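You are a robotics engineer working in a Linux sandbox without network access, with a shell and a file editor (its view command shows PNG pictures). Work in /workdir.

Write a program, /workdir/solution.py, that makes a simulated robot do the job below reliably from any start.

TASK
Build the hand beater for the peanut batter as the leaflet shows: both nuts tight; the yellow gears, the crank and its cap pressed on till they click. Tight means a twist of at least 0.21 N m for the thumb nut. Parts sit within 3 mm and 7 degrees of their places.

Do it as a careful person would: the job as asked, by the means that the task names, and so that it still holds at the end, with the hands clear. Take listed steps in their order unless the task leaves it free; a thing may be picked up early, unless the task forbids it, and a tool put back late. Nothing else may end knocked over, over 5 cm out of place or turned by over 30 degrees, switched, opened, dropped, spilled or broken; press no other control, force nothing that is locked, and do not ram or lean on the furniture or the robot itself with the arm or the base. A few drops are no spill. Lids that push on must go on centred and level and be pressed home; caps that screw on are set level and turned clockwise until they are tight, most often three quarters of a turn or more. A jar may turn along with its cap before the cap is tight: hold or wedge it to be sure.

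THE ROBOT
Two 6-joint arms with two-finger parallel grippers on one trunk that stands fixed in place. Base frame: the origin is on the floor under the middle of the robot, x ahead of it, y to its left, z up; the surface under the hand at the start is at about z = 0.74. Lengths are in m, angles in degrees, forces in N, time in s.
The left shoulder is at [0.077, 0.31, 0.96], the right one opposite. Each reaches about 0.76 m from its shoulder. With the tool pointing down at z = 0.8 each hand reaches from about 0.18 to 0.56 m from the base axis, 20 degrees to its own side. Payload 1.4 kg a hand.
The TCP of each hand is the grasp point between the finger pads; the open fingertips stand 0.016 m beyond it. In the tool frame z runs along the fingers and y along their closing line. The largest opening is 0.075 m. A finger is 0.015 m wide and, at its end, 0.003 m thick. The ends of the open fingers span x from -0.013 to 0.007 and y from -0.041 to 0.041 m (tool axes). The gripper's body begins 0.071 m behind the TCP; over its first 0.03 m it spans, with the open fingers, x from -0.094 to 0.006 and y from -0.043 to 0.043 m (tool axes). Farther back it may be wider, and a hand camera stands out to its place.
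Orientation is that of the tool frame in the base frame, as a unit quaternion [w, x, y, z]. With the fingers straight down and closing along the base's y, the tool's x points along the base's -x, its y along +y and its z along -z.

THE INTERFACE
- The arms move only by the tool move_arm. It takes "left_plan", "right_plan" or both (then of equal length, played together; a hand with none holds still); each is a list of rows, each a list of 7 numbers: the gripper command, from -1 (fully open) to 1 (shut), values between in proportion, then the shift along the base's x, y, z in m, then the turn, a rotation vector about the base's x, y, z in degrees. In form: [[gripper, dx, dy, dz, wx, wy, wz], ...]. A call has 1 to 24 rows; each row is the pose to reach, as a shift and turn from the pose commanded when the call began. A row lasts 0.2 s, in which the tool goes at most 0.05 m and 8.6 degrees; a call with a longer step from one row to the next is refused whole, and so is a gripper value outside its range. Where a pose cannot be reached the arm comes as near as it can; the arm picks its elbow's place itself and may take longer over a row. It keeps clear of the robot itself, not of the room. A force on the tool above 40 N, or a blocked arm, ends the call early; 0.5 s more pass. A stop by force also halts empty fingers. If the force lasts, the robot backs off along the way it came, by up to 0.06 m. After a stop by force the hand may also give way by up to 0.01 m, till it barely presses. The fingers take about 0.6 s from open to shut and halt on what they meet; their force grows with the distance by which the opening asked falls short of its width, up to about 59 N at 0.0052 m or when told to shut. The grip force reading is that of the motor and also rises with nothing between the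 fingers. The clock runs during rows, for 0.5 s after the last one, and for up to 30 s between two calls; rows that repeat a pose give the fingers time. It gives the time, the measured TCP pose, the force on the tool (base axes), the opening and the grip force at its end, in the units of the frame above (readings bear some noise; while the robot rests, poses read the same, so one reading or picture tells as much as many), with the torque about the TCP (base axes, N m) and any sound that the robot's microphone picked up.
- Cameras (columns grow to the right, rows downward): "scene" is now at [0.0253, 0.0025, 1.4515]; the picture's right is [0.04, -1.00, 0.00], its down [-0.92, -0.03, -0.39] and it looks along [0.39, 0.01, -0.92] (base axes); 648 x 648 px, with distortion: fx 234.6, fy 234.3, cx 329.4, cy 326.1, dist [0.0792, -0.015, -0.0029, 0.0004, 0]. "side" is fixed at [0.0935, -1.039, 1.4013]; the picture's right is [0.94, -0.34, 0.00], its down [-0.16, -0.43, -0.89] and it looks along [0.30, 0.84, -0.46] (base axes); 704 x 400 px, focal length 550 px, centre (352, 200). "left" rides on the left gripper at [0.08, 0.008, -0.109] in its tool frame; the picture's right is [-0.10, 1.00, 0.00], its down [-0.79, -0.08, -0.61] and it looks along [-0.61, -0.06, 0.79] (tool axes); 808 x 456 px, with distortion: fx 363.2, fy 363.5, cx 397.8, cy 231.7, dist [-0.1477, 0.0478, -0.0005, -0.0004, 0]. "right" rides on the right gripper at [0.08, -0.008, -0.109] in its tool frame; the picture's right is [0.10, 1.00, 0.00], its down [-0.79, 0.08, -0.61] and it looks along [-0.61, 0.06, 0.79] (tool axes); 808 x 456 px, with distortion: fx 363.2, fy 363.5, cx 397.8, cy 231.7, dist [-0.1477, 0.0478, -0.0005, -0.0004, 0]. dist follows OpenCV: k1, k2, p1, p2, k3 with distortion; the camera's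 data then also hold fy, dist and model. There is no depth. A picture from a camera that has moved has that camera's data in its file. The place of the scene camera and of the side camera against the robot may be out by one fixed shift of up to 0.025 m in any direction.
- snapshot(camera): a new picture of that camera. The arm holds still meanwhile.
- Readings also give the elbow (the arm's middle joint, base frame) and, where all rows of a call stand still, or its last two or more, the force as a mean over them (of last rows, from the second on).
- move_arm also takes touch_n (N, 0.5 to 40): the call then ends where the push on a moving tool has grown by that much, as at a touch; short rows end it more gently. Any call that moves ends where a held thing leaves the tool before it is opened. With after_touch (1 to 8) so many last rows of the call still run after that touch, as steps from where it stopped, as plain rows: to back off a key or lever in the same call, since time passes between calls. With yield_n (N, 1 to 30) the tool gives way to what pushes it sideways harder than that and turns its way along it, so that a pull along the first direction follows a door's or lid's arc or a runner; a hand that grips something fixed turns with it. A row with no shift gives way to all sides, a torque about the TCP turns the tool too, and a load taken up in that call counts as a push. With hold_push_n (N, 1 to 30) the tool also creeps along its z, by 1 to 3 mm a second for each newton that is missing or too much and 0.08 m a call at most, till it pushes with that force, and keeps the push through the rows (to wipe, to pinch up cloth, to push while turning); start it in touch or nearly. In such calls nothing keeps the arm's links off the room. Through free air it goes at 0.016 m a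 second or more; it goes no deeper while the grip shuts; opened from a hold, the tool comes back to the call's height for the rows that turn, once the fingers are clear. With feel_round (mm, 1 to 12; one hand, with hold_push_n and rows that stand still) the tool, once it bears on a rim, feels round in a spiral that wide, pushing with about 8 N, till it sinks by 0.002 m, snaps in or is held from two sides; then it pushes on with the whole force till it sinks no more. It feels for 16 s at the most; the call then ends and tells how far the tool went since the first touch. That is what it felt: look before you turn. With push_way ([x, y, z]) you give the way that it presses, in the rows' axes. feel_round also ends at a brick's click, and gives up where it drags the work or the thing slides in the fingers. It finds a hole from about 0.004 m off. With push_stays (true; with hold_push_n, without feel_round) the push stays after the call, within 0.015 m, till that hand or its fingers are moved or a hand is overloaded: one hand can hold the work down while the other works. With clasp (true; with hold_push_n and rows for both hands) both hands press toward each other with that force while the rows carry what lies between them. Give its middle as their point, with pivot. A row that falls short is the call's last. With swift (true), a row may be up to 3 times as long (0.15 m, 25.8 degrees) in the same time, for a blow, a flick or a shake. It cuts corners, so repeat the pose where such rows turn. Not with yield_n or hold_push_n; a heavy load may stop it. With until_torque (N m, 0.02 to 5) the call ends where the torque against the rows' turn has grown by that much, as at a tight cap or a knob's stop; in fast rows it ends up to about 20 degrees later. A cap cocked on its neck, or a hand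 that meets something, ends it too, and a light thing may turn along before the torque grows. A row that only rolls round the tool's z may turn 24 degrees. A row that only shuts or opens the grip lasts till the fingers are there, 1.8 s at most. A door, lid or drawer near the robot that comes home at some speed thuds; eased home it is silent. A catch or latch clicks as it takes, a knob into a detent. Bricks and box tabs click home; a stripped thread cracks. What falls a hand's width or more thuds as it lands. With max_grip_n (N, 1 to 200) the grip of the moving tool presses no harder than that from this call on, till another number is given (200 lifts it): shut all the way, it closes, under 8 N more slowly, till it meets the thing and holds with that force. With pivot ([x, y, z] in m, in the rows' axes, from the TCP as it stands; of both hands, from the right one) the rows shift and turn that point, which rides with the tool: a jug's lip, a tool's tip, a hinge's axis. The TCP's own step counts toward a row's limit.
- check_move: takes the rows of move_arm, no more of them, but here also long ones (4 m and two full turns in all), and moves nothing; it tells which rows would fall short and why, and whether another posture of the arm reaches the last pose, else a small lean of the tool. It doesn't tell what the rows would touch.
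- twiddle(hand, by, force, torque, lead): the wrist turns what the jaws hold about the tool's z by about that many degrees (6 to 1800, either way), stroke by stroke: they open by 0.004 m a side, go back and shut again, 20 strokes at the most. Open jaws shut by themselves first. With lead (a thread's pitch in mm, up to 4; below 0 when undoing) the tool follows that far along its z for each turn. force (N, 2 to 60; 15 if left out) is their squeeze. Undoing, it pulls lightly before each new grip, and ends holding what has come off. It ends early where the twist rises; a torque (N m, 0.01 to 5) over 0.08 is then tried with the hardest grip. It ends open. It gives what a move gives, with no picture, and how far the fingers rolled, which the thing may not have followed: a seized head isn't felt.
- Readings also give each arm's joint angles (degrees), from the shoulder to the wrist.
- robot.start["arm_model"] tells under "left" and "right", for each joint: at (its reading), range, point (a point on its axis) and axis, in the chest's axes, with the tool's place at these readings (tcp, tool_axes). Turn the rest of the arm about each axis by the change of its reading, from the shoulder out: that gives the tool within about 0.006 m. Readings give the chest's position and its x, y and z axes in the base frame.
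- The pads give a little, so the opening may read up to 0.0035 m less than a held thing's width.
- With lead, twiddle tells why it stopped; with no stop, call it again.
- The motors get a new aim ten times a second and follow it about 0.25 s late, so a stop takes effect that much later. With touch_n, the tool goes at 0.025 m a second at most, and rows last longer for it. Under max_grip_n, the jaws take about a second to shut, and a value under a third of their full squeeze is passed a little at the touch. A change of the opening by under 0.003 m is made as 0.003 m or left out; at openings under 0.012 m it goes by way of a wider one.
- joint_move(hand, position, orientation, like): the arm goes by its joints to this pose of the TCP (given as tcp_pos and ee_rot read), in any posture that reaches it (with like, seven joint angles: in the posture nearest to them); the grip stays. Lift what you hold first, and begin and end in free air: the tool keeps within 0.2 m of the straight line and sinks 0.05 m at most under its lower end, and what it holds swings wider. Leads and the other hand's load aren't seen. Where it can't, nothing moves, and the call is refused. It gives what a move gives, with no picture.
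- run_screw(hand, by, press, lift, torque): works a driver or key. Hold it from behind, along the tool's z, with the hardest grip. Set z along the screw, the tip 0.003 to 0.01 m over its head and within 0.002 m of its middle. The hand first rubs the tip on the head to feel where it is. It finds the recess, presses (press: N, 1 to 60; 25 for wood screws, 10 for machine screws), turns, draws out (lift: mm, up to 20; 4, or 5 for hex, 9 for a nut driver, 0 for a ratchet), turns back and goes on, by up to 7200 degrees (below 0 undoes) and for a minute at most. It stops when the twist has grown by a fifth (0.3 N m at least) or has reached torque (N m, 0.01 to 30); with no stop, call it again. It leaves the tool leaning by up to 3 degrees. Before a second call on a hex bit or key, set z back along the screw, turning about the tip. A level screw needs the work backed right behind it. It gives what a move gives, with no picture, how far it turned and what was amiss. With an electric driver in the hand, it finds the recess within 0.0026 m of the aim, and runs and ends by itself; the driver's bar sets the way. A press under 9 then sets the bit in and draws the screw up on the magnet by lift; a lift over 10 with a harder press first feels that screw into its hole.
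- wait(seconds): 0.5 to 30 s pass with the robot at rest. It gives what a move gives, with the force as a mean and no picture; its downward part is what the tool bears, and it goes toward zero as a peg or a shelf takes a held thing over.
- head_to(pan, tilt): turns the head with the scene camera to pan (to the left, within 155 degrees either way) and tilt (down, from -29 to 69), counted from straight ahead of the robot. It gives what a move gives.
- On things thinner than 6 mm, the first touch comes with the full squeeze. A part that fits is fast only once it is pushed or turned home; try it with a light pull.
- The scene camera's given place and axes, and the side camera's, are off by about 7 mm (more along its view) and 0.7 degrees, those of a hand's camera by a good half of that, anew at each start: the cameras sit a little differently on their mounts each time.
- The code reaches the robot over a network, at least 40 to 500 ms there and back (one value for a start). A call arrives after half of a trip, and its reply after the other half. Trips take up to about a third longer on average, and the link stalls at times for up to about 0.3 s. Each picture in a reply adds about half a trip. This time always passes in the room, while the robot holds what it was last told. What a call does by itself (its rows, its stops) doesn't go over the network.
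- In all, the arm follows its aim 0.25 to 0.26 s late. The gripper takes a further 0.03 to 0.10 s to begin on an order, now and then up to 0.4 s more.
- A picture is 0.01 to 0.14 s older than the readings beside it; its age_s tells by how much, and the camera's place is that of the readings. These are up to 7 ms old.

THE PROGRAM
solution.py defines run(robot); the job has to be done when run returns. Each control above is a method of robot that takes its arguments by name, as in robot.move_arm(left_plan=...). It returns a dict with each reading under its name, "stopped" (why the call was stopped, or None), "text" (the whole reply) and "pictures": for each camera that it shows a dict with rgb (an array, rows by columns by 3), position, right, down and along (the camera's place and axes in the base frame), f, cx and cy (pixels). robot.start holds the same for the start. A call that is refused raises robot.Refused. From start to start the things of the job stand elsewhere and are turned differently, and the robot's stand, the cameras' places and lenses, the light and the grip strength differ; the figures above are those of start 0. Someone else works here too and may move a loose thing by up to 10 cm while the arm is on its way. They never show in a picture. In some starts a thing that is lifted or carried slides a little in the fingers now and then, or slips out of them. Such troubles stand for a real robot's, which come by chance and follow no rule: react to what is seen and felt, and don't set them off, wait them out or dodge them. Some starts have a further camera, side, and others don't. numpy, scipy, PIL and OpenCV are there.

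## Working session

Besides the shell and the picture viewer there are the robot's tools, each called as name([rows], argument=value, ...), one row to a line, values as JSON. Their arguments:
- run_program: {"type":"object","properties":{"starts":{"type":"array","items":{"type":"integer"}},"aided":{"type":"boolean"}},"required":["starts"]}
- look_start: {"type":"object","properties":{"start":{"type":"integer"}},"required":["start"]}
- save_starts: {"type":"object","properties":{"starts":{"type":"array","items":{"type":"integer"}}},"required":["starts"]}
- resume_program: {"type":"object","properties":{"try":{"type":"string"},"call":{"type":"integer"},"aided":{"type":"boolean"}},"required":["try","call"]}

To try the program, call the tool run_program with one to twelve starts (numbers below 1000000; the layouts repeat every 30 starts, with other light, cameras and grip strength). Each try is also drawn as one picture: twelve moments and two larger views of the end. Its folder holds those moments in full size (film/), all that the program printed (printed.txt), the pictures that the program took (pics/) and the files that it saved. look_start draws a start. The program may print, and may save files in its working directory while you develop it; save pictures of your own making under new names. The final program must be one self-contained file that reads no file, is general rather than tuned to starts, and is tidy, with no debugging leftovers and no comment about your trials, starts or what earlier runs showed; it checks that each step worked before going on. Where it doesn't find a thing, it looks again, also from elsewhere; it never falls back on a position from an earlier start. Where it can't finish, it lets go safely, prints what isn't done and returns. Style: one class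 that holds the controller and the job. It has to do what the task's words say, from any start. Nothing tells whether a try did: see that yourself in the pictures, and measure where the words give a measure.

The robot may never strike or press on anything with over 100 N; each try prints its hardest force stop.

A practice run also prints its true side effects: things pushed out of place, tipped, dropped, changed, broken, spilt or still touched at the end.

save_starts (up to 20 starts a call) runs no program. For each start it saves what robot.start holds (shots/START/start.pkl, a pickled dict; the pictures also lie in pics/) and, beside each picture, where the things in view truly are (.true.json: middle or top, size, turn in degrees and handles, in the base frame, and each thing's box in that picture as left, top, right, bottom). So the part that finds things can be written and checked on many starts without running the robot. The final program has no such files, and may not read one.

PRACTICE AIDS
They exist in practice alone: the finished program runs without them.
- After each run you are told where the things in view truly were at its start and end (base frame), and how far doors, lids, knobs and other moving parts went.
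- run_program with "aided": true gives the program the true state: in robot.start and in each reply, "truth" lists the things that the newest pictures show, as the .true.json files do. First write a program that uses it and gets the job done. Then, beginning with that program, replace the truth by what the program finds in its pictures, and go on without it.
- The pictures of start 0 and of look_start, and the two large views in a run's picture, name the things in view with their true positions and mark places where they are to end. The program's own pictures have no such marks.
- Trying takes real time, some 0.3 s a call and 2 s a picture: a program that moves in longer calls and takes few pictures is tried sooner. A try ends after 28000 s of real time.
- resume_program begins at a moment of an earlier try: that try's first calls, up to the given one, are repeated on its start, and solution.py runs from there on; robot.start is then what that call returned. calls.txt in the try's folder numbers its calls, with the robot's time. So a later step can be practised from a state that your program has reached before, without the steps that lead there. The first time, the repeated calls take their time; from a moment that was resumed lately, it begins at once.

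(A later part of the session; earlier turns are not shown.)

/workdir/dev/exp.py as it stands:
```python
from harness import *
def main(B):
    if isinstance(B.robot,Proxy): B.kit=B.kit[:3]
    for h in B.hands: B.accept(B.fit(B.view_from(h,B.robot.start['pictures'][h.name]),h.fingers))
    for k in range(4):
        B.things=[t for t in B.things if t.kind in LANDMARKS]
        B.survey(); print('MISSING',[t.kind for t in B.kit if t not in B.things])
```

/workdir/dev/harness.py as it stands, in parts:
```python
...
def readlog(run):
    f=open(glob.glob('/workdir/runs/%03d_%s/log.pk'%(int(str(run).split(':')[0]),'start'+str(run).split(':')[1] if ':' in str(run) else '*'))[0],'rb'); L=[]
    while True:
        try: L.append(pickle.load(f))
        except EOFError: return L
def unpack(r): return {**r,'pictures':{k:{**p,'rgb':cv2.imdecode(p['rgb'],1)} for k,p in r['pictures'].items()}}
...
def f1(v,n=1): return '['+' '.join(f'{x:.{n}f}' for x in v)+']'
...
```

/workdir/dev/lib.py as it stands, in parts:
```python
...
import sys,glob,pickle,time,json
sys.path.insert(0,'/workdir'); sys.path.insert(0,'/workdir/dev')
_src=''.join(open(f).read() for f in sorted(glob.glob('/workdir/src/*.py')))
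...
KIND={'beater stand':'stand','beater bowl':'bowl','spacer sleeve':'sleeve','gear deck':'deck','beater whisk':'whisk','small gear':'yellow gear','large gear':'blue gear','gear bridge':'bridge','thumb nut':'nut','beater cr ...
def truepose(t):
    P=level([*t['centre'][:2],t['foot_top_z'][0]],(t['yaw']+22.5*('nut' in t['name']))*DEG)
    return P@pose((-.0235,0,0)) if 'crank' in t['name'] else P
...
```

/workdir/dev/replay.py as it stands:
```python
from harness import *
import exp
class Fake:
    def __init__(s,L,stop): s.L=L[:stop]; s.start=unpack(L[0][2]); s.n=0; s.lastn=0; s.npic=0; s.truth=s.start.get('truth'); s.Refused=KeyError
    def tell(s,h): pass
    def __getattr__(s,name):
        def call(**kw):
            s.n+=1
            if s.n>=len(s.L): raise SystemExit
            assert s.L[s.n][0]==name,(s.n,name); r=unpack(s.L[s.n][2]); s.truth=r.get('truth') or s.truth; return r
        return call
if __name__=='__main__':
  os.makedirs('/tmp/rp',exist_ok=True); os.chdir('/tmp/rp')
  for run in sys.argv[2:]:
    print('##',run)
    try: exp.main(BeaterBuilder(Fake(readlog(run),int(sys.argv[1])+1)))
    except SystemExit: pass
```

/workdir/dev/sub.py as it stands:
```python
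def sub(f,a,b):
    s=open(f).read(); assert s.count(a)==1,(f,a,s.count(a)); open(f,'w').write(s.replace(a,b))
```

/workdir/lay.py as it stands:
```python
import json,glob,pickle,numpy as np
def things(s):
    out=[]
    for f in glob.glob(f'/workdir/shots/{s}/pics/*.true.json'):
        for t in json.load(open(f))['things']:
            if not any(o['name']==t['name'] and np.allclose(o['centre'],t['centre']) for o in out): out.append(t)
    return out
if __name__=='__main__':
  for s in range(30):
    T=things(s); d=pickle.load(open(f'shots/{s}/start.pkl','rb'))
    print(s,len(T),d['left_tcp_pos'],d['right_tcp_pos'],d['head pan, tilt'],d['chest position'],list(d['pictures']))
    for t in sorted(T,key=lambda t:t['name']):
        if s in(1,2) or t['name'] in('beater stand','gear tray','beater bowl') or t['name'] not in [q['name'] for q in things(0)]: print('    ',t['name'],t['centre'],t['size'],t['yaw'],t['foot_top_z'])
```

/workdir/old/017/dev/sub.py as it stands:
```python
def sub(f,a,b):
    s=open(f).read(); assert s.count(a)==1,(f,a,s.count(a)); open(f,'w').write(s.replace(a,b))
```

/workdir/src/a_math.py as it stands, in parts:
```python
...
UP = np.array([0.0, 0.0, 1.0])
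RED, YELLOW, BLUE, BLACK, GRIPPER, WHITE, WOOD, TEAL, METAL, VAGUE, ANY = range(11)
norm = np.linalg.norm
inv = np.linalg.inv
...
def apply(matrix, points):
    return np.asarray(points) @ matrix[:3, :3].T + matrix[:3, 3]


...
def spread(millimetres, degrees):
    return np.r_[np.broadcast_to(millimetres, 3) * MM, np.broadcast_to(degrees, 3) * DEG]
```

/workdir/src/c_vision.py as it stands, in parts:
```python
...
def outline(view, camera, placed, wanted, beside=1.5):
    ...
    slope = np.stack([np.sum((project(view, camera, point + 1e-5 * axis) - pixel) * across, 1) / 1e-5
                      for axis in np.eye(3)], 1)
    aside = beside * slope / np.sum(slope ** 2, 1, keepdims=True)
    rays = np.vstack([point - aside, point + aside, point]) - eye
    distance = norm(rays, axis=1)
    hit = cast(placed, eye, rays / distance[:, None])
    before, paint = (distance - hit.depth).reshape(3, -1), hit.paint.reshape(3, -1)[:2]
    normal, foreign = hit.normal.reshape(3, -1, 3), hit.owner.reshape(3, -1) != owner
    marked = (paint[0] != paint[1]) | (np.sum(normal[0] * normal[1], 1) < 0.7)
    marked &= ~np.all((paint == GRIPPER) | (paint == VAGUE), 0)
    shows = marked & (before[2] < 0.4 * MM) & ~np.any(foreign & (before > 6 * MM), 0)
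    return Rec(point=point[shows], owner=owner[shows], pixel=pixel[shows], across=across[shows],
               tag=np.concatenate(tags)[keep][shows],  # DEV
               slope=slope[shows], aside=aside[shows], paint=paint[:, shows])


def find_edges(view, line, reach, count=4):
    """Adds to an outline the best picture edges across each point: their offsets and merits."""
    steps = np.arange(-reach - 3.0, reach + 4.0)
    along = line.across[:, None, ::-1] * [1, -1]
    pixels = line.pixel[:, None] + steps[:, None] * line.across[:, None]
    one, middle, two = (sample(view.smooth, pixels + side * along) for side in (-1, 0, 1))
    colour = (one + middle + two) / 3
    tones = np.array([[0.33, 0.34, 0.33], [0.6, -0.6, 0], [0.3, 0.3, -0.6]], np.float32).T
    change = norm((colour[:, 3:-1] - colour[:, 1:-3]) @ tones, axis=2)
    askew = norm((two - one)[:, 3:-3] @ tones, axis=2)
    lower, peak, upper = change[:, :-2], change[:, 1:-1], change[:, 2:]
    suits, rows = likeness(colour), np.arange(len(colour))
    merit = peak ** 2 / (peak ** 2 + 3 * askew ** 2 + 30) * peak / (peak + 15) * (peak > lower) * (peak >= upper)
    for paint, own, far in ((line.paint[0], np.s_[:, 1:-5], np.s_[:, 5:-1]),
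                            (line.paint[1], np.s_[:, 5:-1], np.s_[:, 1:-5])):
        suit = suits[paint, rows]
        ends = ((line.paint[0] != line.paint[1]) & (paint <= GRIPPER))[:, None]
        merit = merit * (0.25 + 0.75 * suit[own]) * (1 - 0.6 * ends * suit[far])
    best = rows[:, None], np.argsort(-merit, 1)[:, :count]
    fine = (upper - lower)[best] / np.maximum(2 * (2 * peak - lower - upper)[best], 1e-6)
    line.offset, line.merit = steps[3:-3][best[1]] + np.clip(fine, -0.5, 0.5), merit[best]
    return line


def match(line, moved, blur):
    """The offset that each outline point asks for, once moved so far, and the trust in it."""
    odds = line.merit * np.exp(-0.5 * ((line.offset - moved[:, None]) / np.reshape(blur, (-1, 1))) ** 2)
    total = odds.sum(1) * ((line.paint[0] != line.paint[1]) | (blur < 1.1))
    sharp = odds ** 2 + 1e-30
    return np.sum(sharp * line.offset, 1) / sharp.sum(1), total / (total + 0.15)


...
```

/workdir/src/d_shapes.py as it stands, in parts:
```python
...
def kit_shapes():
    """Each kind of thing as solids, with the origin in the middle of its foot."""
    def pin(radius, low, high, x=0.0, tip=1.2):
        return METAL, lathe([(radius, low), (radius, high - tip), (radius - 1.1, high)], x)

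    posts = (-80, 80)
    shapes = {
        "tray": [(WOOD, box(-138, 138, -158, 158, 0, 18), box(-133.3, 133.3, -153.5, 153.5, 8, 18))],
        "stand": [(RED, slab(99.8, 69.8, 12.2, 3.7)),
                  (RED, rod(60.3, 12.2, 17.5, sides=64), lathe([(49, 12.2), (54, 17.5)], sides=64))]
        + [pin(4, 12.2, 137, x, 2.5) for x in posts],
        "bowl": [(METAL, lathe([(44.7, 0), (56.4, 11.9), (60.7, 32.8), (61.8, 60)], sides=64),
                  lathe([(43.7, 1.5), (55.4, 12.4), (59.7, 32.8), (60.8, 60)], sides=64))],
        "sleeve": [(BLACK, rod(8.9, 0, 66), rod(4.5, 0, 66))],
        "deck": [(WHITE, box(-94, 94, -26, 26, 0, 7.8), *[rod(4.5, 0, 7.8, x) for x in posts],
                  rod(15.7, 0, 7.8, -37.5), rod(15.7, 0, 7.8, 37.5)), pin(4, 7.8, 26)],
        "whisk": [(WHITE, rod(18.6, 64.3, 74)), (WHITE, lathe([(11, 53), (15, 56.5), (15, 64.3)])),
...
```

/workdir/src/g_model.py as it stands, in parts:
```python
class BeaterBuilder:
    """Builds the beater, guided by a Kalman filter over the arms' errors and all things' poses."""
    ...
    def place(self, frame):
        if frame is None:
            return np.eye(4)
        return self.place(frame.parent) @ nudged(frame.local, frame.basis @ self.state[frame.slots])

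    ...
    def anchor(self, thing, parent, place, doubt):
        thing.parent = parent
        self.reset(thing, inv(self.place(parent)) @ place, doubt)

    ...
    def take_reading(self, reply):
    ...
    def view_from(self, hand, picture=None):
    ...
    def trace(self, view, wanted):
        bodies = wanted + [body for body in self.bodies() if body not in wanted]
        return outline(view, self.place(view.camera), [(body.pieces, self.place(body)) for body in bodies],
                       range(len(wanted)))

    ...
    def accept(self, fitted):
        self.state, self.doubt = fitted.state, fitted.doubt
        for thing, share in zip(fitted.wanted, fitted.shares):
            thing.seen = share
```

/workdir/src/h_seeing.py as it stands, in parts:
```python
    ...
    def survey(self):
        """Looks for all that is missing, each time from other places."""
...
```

View /workdir/v/m.png

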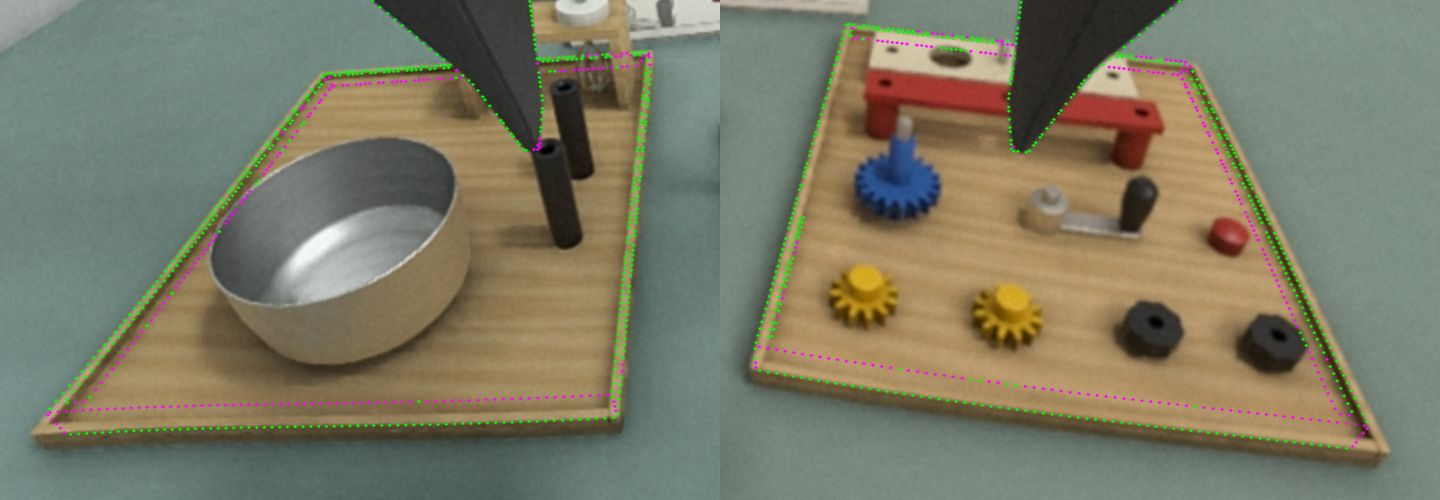

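```bash
cd /workdir && python - <<'E'
import lay
print({(s,t['name'][0],*t['size'][:2]) for s in range(30) for t in lay.things(s) if 'tray' in t['name'] and t['size'][:2]!=[.28,.32]})
E
grep -A22 "## 18:37" /tmp/r1.txt | cut -c1-110; cat runs/018_start37/out.txt | cut -c1-150 | sed -n 1,14p
```

```text
set()
## 18:37
   tried stand scene 0.51 0.62 [495 55 740] true-est [-8.7 -15.7 -0.5] yaw -91.0/-91 tilt cpu388
   tried tray scene 0.86 0.61 [513 -260 740] true-est [-15.3 595.1 29.1] yaw -93.0/-94 til cpu390
   tried tray scene 0.63 0.47 [516 350 740] true-est [-18.2 -15.2 29.0] yaw -93.0/-92 til cpu391
   #4 fit left 0.49/0.49 sta62
   #5 fit right 0.46/0.46 sta61
   tried bridge right 0.92 0.71 [541 -256 748] true-est [-13.2 0.5 -0.4] yaw -94.0/-94 tilt  cpu396
   tried blue gear right 0.61 0.37 [477 -186 748] true-est [-12.3 -0.5 -0.5] yaw -94.0/-94 tilt cpu397
   tried yellow gear right 0.85 0.51 [398 -240 748] true-est [-11.5 -0.9 -0.0] yaw -94.0/-95 tilt cpu397
   tried yellow gear left 0.83 0.48 [401 -170 748] true-est [-10.0 -1.1 0.0] yaw -94.0/-97 tilt  cpu398
   tried deck right 0.80 0.37 [623 -262 758] true-est [-19.6 0.9 -0.0] yaw -94.0/-99 tilt  cpu404
   tried bowl left 0.68 0.65 [437 348 748] true-est [-14.0 -4.0 -0.0] yaw -93.0/-89 tilt cpu405
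   tried sleeve left 0.72 0.67 [467 240 748] true-est [-14.2 -3.4 0.0] yaw -93.0/-91 tilt  cpu405
   tried sleeve left 0.58 0.63 [529 237 748] true-est [-15.6 -2.6 0.0] yaw -93.0/-88 tilt  cpu405
   tried crank right 0.52 0.53 [471 -271 748] true-est [-11.9 0.4 0.0] yaw -94.0/-93 tilt 0 cpu421
   tried nut right 0.80 0.59 [393 -311 748] true-est [-11.7 -0.4 0.0] yaw -94.0/-92 tilt  cpu422
   tried nut left 0.49 0.39 [365 -121 741] true-est [15.6 -189.6 7.5] yaw -94.0/-88 tilt cpu422
   tried cap right 0.98 0.80 [464 -377 748] true-est [-11.9 0.6 0.0] yaw -94.0/-90 tilt 0 cpu423
   tried whisk left 0.75 0.61 [625 297 752] true-est [-19.2 -1.9 -0.0] yaw -93.0/-92 tilt cpu423
   tried whisk left 0.59 0.51 [621 231 752] true-est [-18.4 -1.0 -0.0] yaw -93.0/-91 tilt cpu424
MISSING []
   #8 fit scene 0.35/0.35 sta62 tra19
   #9 fit left 0.48/0.49 sta48
   #1 l 11r d[-5.6 229.8 21.0 -3.0 -23.4 -19.6] z981.4 F[2 0 0] T[0.02 0.04 0.04] o74.9/0 lag[0.4 -0.1 -0.3 0.1 0.3 0.3] {'swift': False} 
   #2 r 11r d[-5.9 -225.0 1.4 3.7 -22.9 19.7] z982.2 F[1 -0 1] T[0.01 0.01 -0.05] o74.9/0 lag[0.3 -1.2 0.2 -0.3 0.3 -0.3] {'swift': False} 
   tried stand scene 0.51 0.62 [495 55 740] true-est [-8.7 -15.7 -0.5] yaw -91.0/-91 tilt cpu2
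   tried tray scene 0.86 0.61 [513 -260 740] true-est [-15.3 595.1 29.1] yaw -93.0/-94 til cpu4
   tried tray scene 0.63 0.47 [516 350 740] true-est [-18.2 -15.2 29.0] yaw -93.0/-92 til cpu5
   #4 fit left 0.49/0.49 sta62
   #5 fit right 0.46/0.46 sta61
MISSING []
   #6 l 11r d[-49.2 -180.4 -6.7 2.6 0.5 17.7] z974.9 F[-1 2 -0] T[-0.08 0.00 -0.06] o74.9/0 lag[0.3 -0.7 -0.2 -0.3 -0.0 -0.3] {'swift': False} 
   #7 r 11r d[-45.4 173.1 -11.0 -2.8 1.4 -20.5] z969.6 F[-1 -1 -1] T[0.03 0.00 0.01] o74.9/0 lag[-1.6 -0.7 -1.4 0.3 -0.0 0.0] {'swift': False} 
   #8 fit scene 0.35/0.36 sta63 tra18
   #9 fit left 0.47/0.49 sta48
   #10 fit right 0.49/0.49 sta55
MISSING []
```

```bash
cd /workdir && cat > dev/st.py <<'E'
from lib import *
import re,collections
T=collections.defaultdict(list); F=collections.defaultdict(list)
for f in sys.argv[1:]:
  for l in open(f):
    if l.startswith('##'): tr=lay.things(int(l.split(':')[1])%30)
    m=re.match(r' +tried (.*) (left|right) (\S+) (\S+) \[(.*?)\]',l)
    if m and m[1]!='tray':
        p=np.array(m[5].split(),float)/1e3; d=min(norm(truepose(t)[:2,3]-p[:2]) for t in tr if KIND[t['name']]==m[1])
        (T if d<.028 else F)[m[1]].append((float(m[3]),float(m[4])))
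for k in T:
    s=lambda v:' '.join(f'{a*100:.0f}/{b*100:.0f}' for a,b in v)
    print(k,len(T[k]),'true lowest',s(sorted(T[k],key=sum)[:7]),' | false',len(F[k]),s(sorted([x for x in F[k] if x[1]==x[1]],key=sum)[::-1][:7]))
E
cd dev; python st.py /tmp/r1.txt /tmp/r2.txt; pkill -f replay.py
```

```text
bridge 46 true lowest 67/65 76/59 71/66 83/55 86/53 89/51 94/47  | false 0 
blue gear 46 true lowest 43/39 44/39 44/43 47/42 48/42 48/43 52/41  | false 0 
yellow gear 90 true lowest 54/48 53/49 61/43 64/41 64/51 70/45 65/52  | false 0 
deck 46 true lowest 47/31 57/36 55/44 59/40 62/51 54/62 80/37  | false 10 86/49 64/29 51/32 52/30 54/27 56/25 52/26
bowl 34 true lowest 34/51 36/56 53/65 56/68 62/63 58/68 62/65  | false 100 42/35 41/33 43/31 40/33 35/36 38/32 35/35
sleeve 86 true lowest 39/16 38/58 35/62 40/58 45/54 45/56 42/61  | false 51 59/41 61/33 61/33 49/37 50/29 50/28 49/28
crank 45 true lowest 45/48 38/57 41/58 39/60 40/60 46/56 52/53  | false 12 54/34 50/35 48/33 50/25 49/26 45/26 41/28
nut 81 true lowest 35/33 36/41 51/31 51/31 44/44 48/45 43/53  | false 86 49/39 42/45 42/41 38/44 47/35 45/32 45/32
cap 39 true lowest 44/54 50/57 62/60 43/81 65/60 78/74 83/78  | false 7 75/53 76/31 56/38 61/32 52/34 51/32 39/41
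whisk 66 true lowest 47/22 49/28 37/55 64/30 54/40 52/50 51/51  | false 91 61/56 64/53 61/55 62/52 59/55 59/54 61/49
```

```bash
cd /workdir && cat > /tmp/e.py <<'E'
import sys,re; sys.path.insert(0,'/workdir/dev')
from sub import sub
f='/workdir/src/c_vision.py'
sub(f,'''    marked = (paint[0] != paint[1]) | (np.sum(normal[0] * normal[1], 1) < 0.7)
''','''    marked = (paint[0] != paint[1]) | (np.sum(normal[0] * normal[1], 1) < 0.7) & (paint[0] != WOOD)
''')
sub(f,'& (paint <= GRIPPER))[:, None]','& (paint <= WOOD))[:, None]')
sub('/workdir/src/a_math.py','GRIPPER, WHITE, WOOD, TEAL','GRIPPER, WOOD, WHITE, TEAL')
E
python /tmp/e.py; cat > dev/t11.py <<'E'
from harness import *
import collections
R=collections.defaultdict(list)
for run in sys.argv[1:]:
    L=readlog(run); st=unpack(L[0][2]); B=BeaterBuilder(Rec(start=st)); seen={}
    for h in B.hands: B.accept(B.fit(B.view_from(h,st['pictures'][h.name]),h.fingers))
    for l in L:
        for t in l[2].get('truth') or []: seen[t['name'],*np.round(t['centre'],2)]=t
    for t in seen.values():
        th=[x for x in B.kit if x.kind==KIND[t['name']] and x not in B.things][0]; B.anchor(th,None,truepose(t),spread([.3,.3,.1],[.05,.05,.3])); B.things.append(th); th.name=t['name']
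    for i in (4,5,9,10,14,15,19,20):
        h=B.left if i%5==4 else B.right; B.take_reading(L[(i-1)//5*5+2][2])
        v=B.view_from(h,list(unpack(L[i][2])['pictures'].values())[0]); f=B.fit(v,[t for t in B.things if t.kind!='tray']+h.fingers); B.accept(f); print(f'{f.share:.2f}',end=' ')
        for t in B.things:
            if t.kind=='tray' and f.share>.5:
                l=B.trace(v,[t])
                if not len(l.point): continue
                find_edges(v,l,5); off,tr=match(l,np.zeros(len(l.point)),np.full(len(l.point),2.5)); P=B.place(t); q=apply(inv(P),l.point); s=l.slope@P[:3,:3]
                for qq,ss,o,w,pt in zip(q,s,off,tr,l.paint):
                    ax=int(abs(qq[1])>.157)
                    if w>.6 and pt.max()==ANY and (qq[2]<1e-4 or qq[2]>.0179): R[ax,qq[2]>.01].append([ss[ax]*np.sign(qq[ax])*1e-3,ss[2]*1e-3,o])
    print()
for k,v in sorted(R.items()):
    v=np.array(v); print(k,len(v),np.linalg.lstsq(v[:,:2],v[:,2],rcond=None)[0],np.linalg.lstsq(v[:,:1],v[:,2],rcond=None)[0],v[:,2].std())
E
cd dev; python t11.py 18:33 18:34 18:35 18:37 18:38 18:40 18:47 18:59
```

```text
0.57 0.58 0.60 0.60 0.56 0.62 0.57 0.58 
0.57 0.63 0.58 0.64 0.58 0.66 0.58 0.63 
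0.60 0.57 0.62 0.58 0.57 0.58 0.61 0.55 
0.60 0.55 0.64 0.55 0.59 0.55 0.58 0.52 
0.55 0.53 0.58 0.55 0.54 0.56 0.57 0.52 
0.61 0.60 0.65 0.58 0.61 0.61 0.61 0.56 
0.60 0.56 0.62 0.56 0.59 0.57 0.62 0.55 
0.60 0.63 0.64 0.60 0.59 0.65 0.59 0.61 
(0, np.False_) 108 [ 1.06 -0.55] [1.34] 0.5976909446298189
(0, np.True_) 32 [ 3.47 -6.19] [-0.35] 1.4276284274556632
(1, np.False_) 80 [ 1.   -0.65] [1.3] 0.6547932294850877
```

```bash
cd /workdir && cat > /tmp/e.py <<'E'
import sys,re; sys.path.insert(0,'/workdir/dev')
from sub import sub
sub('/workdir/src/d_shapes.py','''        "tray": [(WOOD, box(-138, 138, -158, 158, 0, 18), box(-133.3, 133.3, -153.5, 153.5, 8, 18))],
''','''        "tray": [(WOOD, np.r_[box(-139.3, 139.3, -159.3, 159.3, 0, 16.5), box(-138, 138, -158, 158, 0, 18)],
                  box(-133.3, 133.3, -153.5, 153.5, 8, 18))],
''')
E
python /tmp/e.py; cat > dev/t12.py <<'E'
from replay import *
import io
out=sys.stdout; sys.stdout=io.StringIO(); os.chdir('/tmp/rp')
for run in sys.argv[1:]:
    L=readlog(run); B=BeaterBuilder(Fake(L,99)); B.kit=[t for t in B.kit if t.kind in('stand','tray','bridge','yellow gear','sleeve','bowl')]
    for h in B.hands: B.accept(B.fit(B.view_from(h,B.robot.start['pictures'][h.name]),h.fingers))
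    tr=lay.things(int(run.split(':')[1])%30)
    def err():
        a=np.array([B.place(t)[:2,3] for t in B.things if t.kind!='tray'])@[1,1j]
        b=np.array([min((truepose(q)[:2,3] for q in tr if KIND[q['name']]==t.kind),key=lambda p:norm(p-B.place(t)[:2,3])) for t in B.things if t.kind!='tray'])@[1,1j]
        a-=a.mean(); b-=b.mean(); r=np.vdot(a,b); return f1(abs(a*r/abs(r)-b)*1e3)+f1([t.seen for t in B.kit[:3]],2)
    B.survey(); e=err(); B.survey(); print(run,e,err(),file=out,flush=True)
E
cd dev; python t12.py 18:33 18:34 18:35 18:37 18:38 18:40 & python t12.py 18:41 18:43 18:47 18:50 18:56 18:59; wait
```

```text
18:41 [0.4 2.0 1.5 3.9 3.0 1.7 2.5][0.65 0.73 0.48] [0.3 1.6 1.6 1.7 2.1 1.2 1.9][0.61 0.67 0.53]
18:33 [0.4 1.8 1.3 5.3 3.5 2.6 1.5][0.65 0.74 0.46] [0.3 1.3 1.7 1.8 2.4 1.7 0.9][0.62 0.75 0.53]
18:43 [0.4 1.0 1.2 1.4 2.1 0.7 0.9][0.65 0.73 0.45] [0.1 0.9 0.8 1.0 1.4 0.5 0.7][0.62 0.71 0.57]
18:34 [0.8 1.6 1.4 1.9 2.4 2.2][0.66 0.73 0.54] [0.7 1.5 2.0 2.2 1.8 1.9 1.8][0.62 0.78 0.58]
18:47 [1.4 2.3 2.2 1.9 2.5 2.2 1.5][0.61 0.72 0.43] [0.9 1.6 1.7 1.6 2.1 1.9 1.3][0.58 0.73 0.53]
18:35 [0.7 1.8 2.6 1.3 2.4 2.1 1.6][0.63 0.70 0.45] [0.6 1.2 2.0 1.1 1.5 1.8 1.2][0.62 0.74 0.51]
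18:50 [0.3 1.6 1.6 1.3 2.2 1.2 1.5][0.62 0.74 0.47] [0.3 1.1 1.3 1.3 1.7 1.1 1.5][0.61 0.75 0.57]
18:37 [0.0 1.8 2.2 2.0 2.9 1.4 1.8][0.59 0.72 0.41] [0.5 1.3 1.7 1.7 2.3 1.1 1.7][0.58 0.71 0.53]
18:56 [0.4 1.9 1.7 1.4 2.7 1.5 1.6][0.66 0.73 0.47] [0.4 1.3 1.4 1.3 2.1 1.3 1.3][0.62 0.73 0.60]
18:38 [1.2 2.4 2.6 1.9 2.9 2.0 1.5][0.60 0.73 0.38] [0.7 1.7 2.0 1.7 2.0 1.9 1.1][0.58 0.78 0.46]
18:59 [0.8 2.7 2.2 2.7 2.1 0.4 6.6][0.62 0.75 0.42] [0.2 1.0 0.9 1.1 1.5 0.6 1.2][0.62 0.70 0.51]
18:40 [85.6 83.9 27.7 41.6 395.8 140.0 149.2][0.64 0.76 0.45] [85.0 84.4 27.7 42.8 395.7 139.7 148.8][0.62 0.71 0.51]
```

```bash
cd /workdir && grep -h -A4 -E "down (yellow|crank|cap)" runs/017_start1/out.txt | grep ">" | cut -c1-90; grep -h -E "down (nut|blue|bridge|deck|sleeve)|free (nut|crank|cap|yel|blue|bridge)" runs/017_start{1,2,6}/out.txt | cut -c1-70 | sort -k2,3 | awk '{$1="";print}' | paste - - - | cut -c1-200; grep -h -E "other arm|reach" runs/017_*/out.txt | cut -c1-50,100-400 | head -5
```

```text
  >194 down yellow gear [-2.1 -1.7 0.6 -0.5 0.4 0.1] 
  >195 9 yellow gear [-4.2 -1.8 -2.2 -0.3 0.4 0.0] 
  >196 14 yellow gear [-5.3 -2.9 -3.9 -0.7 0.7 0.2] 
  >225 down yellow gear [-2.2 -1.7 0.6 -0.5 0.4 0.0] 
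  >226 9 yellow gear [-2.8 -2.0 -1.8 -0.5 0.2 0.0] 
  >227 14 yellow gear [-4.2 -2.8 -3.2 -0.7 0.6 0.1] 
  >572 down crank [-1.3 -1.5 1.1 -0.1 -0.1 -0.3] 
  >573 9 crank [-1.7 -2.2 -0.7 -0.4 0.2 -0.2] 
  >574 14 crank [-2.5 -3.0 -2.5 -0.6 0.4 -0.2] 
  >604 down cap [-1.2 0.0 0.7 -0.2 0.1 0.2] 
  >605 9 cap [-1.9 -0.5 -1.5 -0.2 0.2 0.1] 
  >606 14 cap [-4.2 -2.1 -4.7 -0.6 0.8 0.3] 
 down blue gear [-1.1 -0.5 -0.9 -0.2 0.2 -0.1]	 down blue gear [-1.3 -0.8 -1.1 -0.2 0.0 -0.0]	 down blue gear [-0.9 -1.7 -0.8 -0.3 0.3 -0.2]
 down bridge [-0.7 -0.9 -0.0 0.0 -0.1 -0.1]	 down bridge [-0.3 -1.9 1.0 0.0 0.1 -0.4]	 down bridge [0.1 -2.3 0.8 -0.2 0.0 -0.2]
 down deck [-0.9 -0.7 0.5 0.0 -0.2 0.1]	 down deck [-0.5 -1.4 -0.6 -0.4 0.1 -0.3]	 down deck [-1.6 -0.9 0.1 0.0 -0.0 -0.0]
 down nut [-1.0 -0.2 5.7 0.1 0.1 0.2]	 down nut [-0.5 -0.5 6.6 -0.4 -0.1 -0.3]	 down nut [0.2 0.0 5.9 0.1 -0.6 -0.4]
 down nut [-0.4 -0.1 6.6 0.2 0.1 0.3]	 down nut [-1.0 0.3 6.5 0.1 -0.0 0.2]	 down nut [-0.1 -1.4 6.7 -0.3 -0.2 0.2]
 down sleeve [-1.1 1.0 -0.6 0.0 0.0 -0.2]	 down sleeve [-1.6 1.3 -0.8 0.5 0.4 -0.3]	 down sleeve [-0.7 1.4 1.1 0.5 -0.1 -0.3]
 down sleeve [-0.9 1.3 -0.2 0.3 0.4 -0.2]	 down sleeve [-1.2 1.3 -0.4 0.2 0.4 0.1]	 down sleeve [-1.4 0.2 -0.6 0.4 0.4 -0.3]
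 free blue gear [-0.7 -0.1 -0.2 -0.0 -0.1 -0.1] true-est [-0.2 -	 free blue gear [-1.3 0.6 0.0 -0.2 0.2 0.1] true-est [0.2 -0.3 -	 free blue gear [-0.6 -1.0 -0.1 -0.1 0.1 -0.2] true-est [-0.2 -1
 free bridge [-0.4 -0.3 -0.2 0.1 0.1 0.0] true-est [0.3 -0.2 -0.	 free bridge [-0.5 -0.4 0.1 0.0 0.0 0.0] true-est [-0.5 -0.3 -0.	 free bridge [0.0 -0.7 -0.2 0.0 0.1 -0.1] true-est [0.1 -0.1 0.0
 free cap [-0.9 -1.7 0.4 -0.6 1.5 1.1] true-est [-0.1 -0.8 -0.4]	 free cap [-0.3 -1.9 0.5 0.1 1.4 0.6] true-est [0.0 -1.0 0.4] ya	 free cap [-0.4 -0.9 0.3 0.0 0.9 1.0] true-est [0.5 -0.5 -0.9] y
 free crank [-1.1 -1.7 0.1 0.8 0.1 -0.8] true-est [-0.3 -0.3 -0.	 free crank [-0.4 -1.4 0.1 0.6 0.2 0.5] true-est [0.4 -1.4 -0.2]	 free crank [-0.7 -1.0 0.1 0.8 0.4 -0.3] true-est [0.5 -0.4 -0.6
 free nut [-0.4 0.1 7.1 -0.0 0.4 -9.0] true-est [0.3 -0.8 -0.2]	 free nut [-0.4 -0.3 7.5 0.1 -0.0 6.6] true-est [-0.4 -0.2 -1.3]	 free nut [0.2 -0.0 7.2 -0.1 -0.2 5.8] true-est [-0.2 -0.5 -0.3]
 free nut [-0.4 -0.1 7.5 -0.4 0.4 7.2] true-est [0.8 0.5 -0.9] y	 free nut [-0.4 -0.1 7.4 0.6 0.1 -6.8] true-est [0.4 0.8 -0.8] y	 free nut [-0.5 -0.3 7.4 -0.1 -0.1 5.0] true-est [0.3 0.2 -1.1]
 free yellow gear [-1.0 -0.3 -0.0 -0.1 0.2 -0.9] true-est [0.0 -	 free yellow gear [-1.2 0.6 -0.0 0.2 0.3 0.4] true-est [-0.1 -0.	 free yellow gear [-1.1 -1.2 -0.1 -0.2 0.3 -0.1] true-est [0.1 -
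 free yellow gear [-0.2 -0.7 -0.0 0.4 -0.6 0.3] true-est [0.3 -0	 free yellow gear [-1.1 0.6 -0.1 0.5 -0.5 0.5] true-est [-0.7 -0	 free yellow gear [-0.6 -1.6 -0.1 0.4 -0.0 -0.1] true-est [-0.2
   #292 r 24r d[-3.3 -2.8 -11.2 -8.6 10.7 0.6] z92 0.0 0.0 0.0 0.0 0.0] {'swift': False} {'right hand out of reach, approached as far as the arm can': "row 10 (row 10: the arm can't take that pose from this posture; short by 0.003 m and 3.0 degrees)", 'stops so far': '1, the hardest at 40 N'}
   #295 r 14r d[21.2 19.1 58.4 7.6 -7.5 2.3] z906.0.0 0.0 0.0 0.0 0.0] {'swift': False} {'right hand out of reach, approached as far as the arm can': "row 10 (row 10: the arm can't take that pose from this posture; short by 0.006 m and 1.0 degrees)", 'stops so far': '1, the hardest at 40 N'}
   #297 r 24r d[-0.1 -0.8 -2.9 -9.9 11.7 -0.0] z920.0 0.0 0.0 0.0 0.0 0.0] {'swift': False} {'right hand out of reach, approached as far as the arm can': "row 5 (row 5: the arm can't take that pose from this posture; short by 0.003 m and 2.0 degrees)"}
   #301 r 2r d[0.0 0.0 0.0 0.0 0.0 0.0] z887.5 F[-0 0.0 0.0 0.0] {'max_grip_n': 200} {'right hand out of reach, approached as far as the arm can': "row 1 (row 1: the arm can't take that pose from this posture; short by 0.0 m and 3.0 degrees)"}
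```

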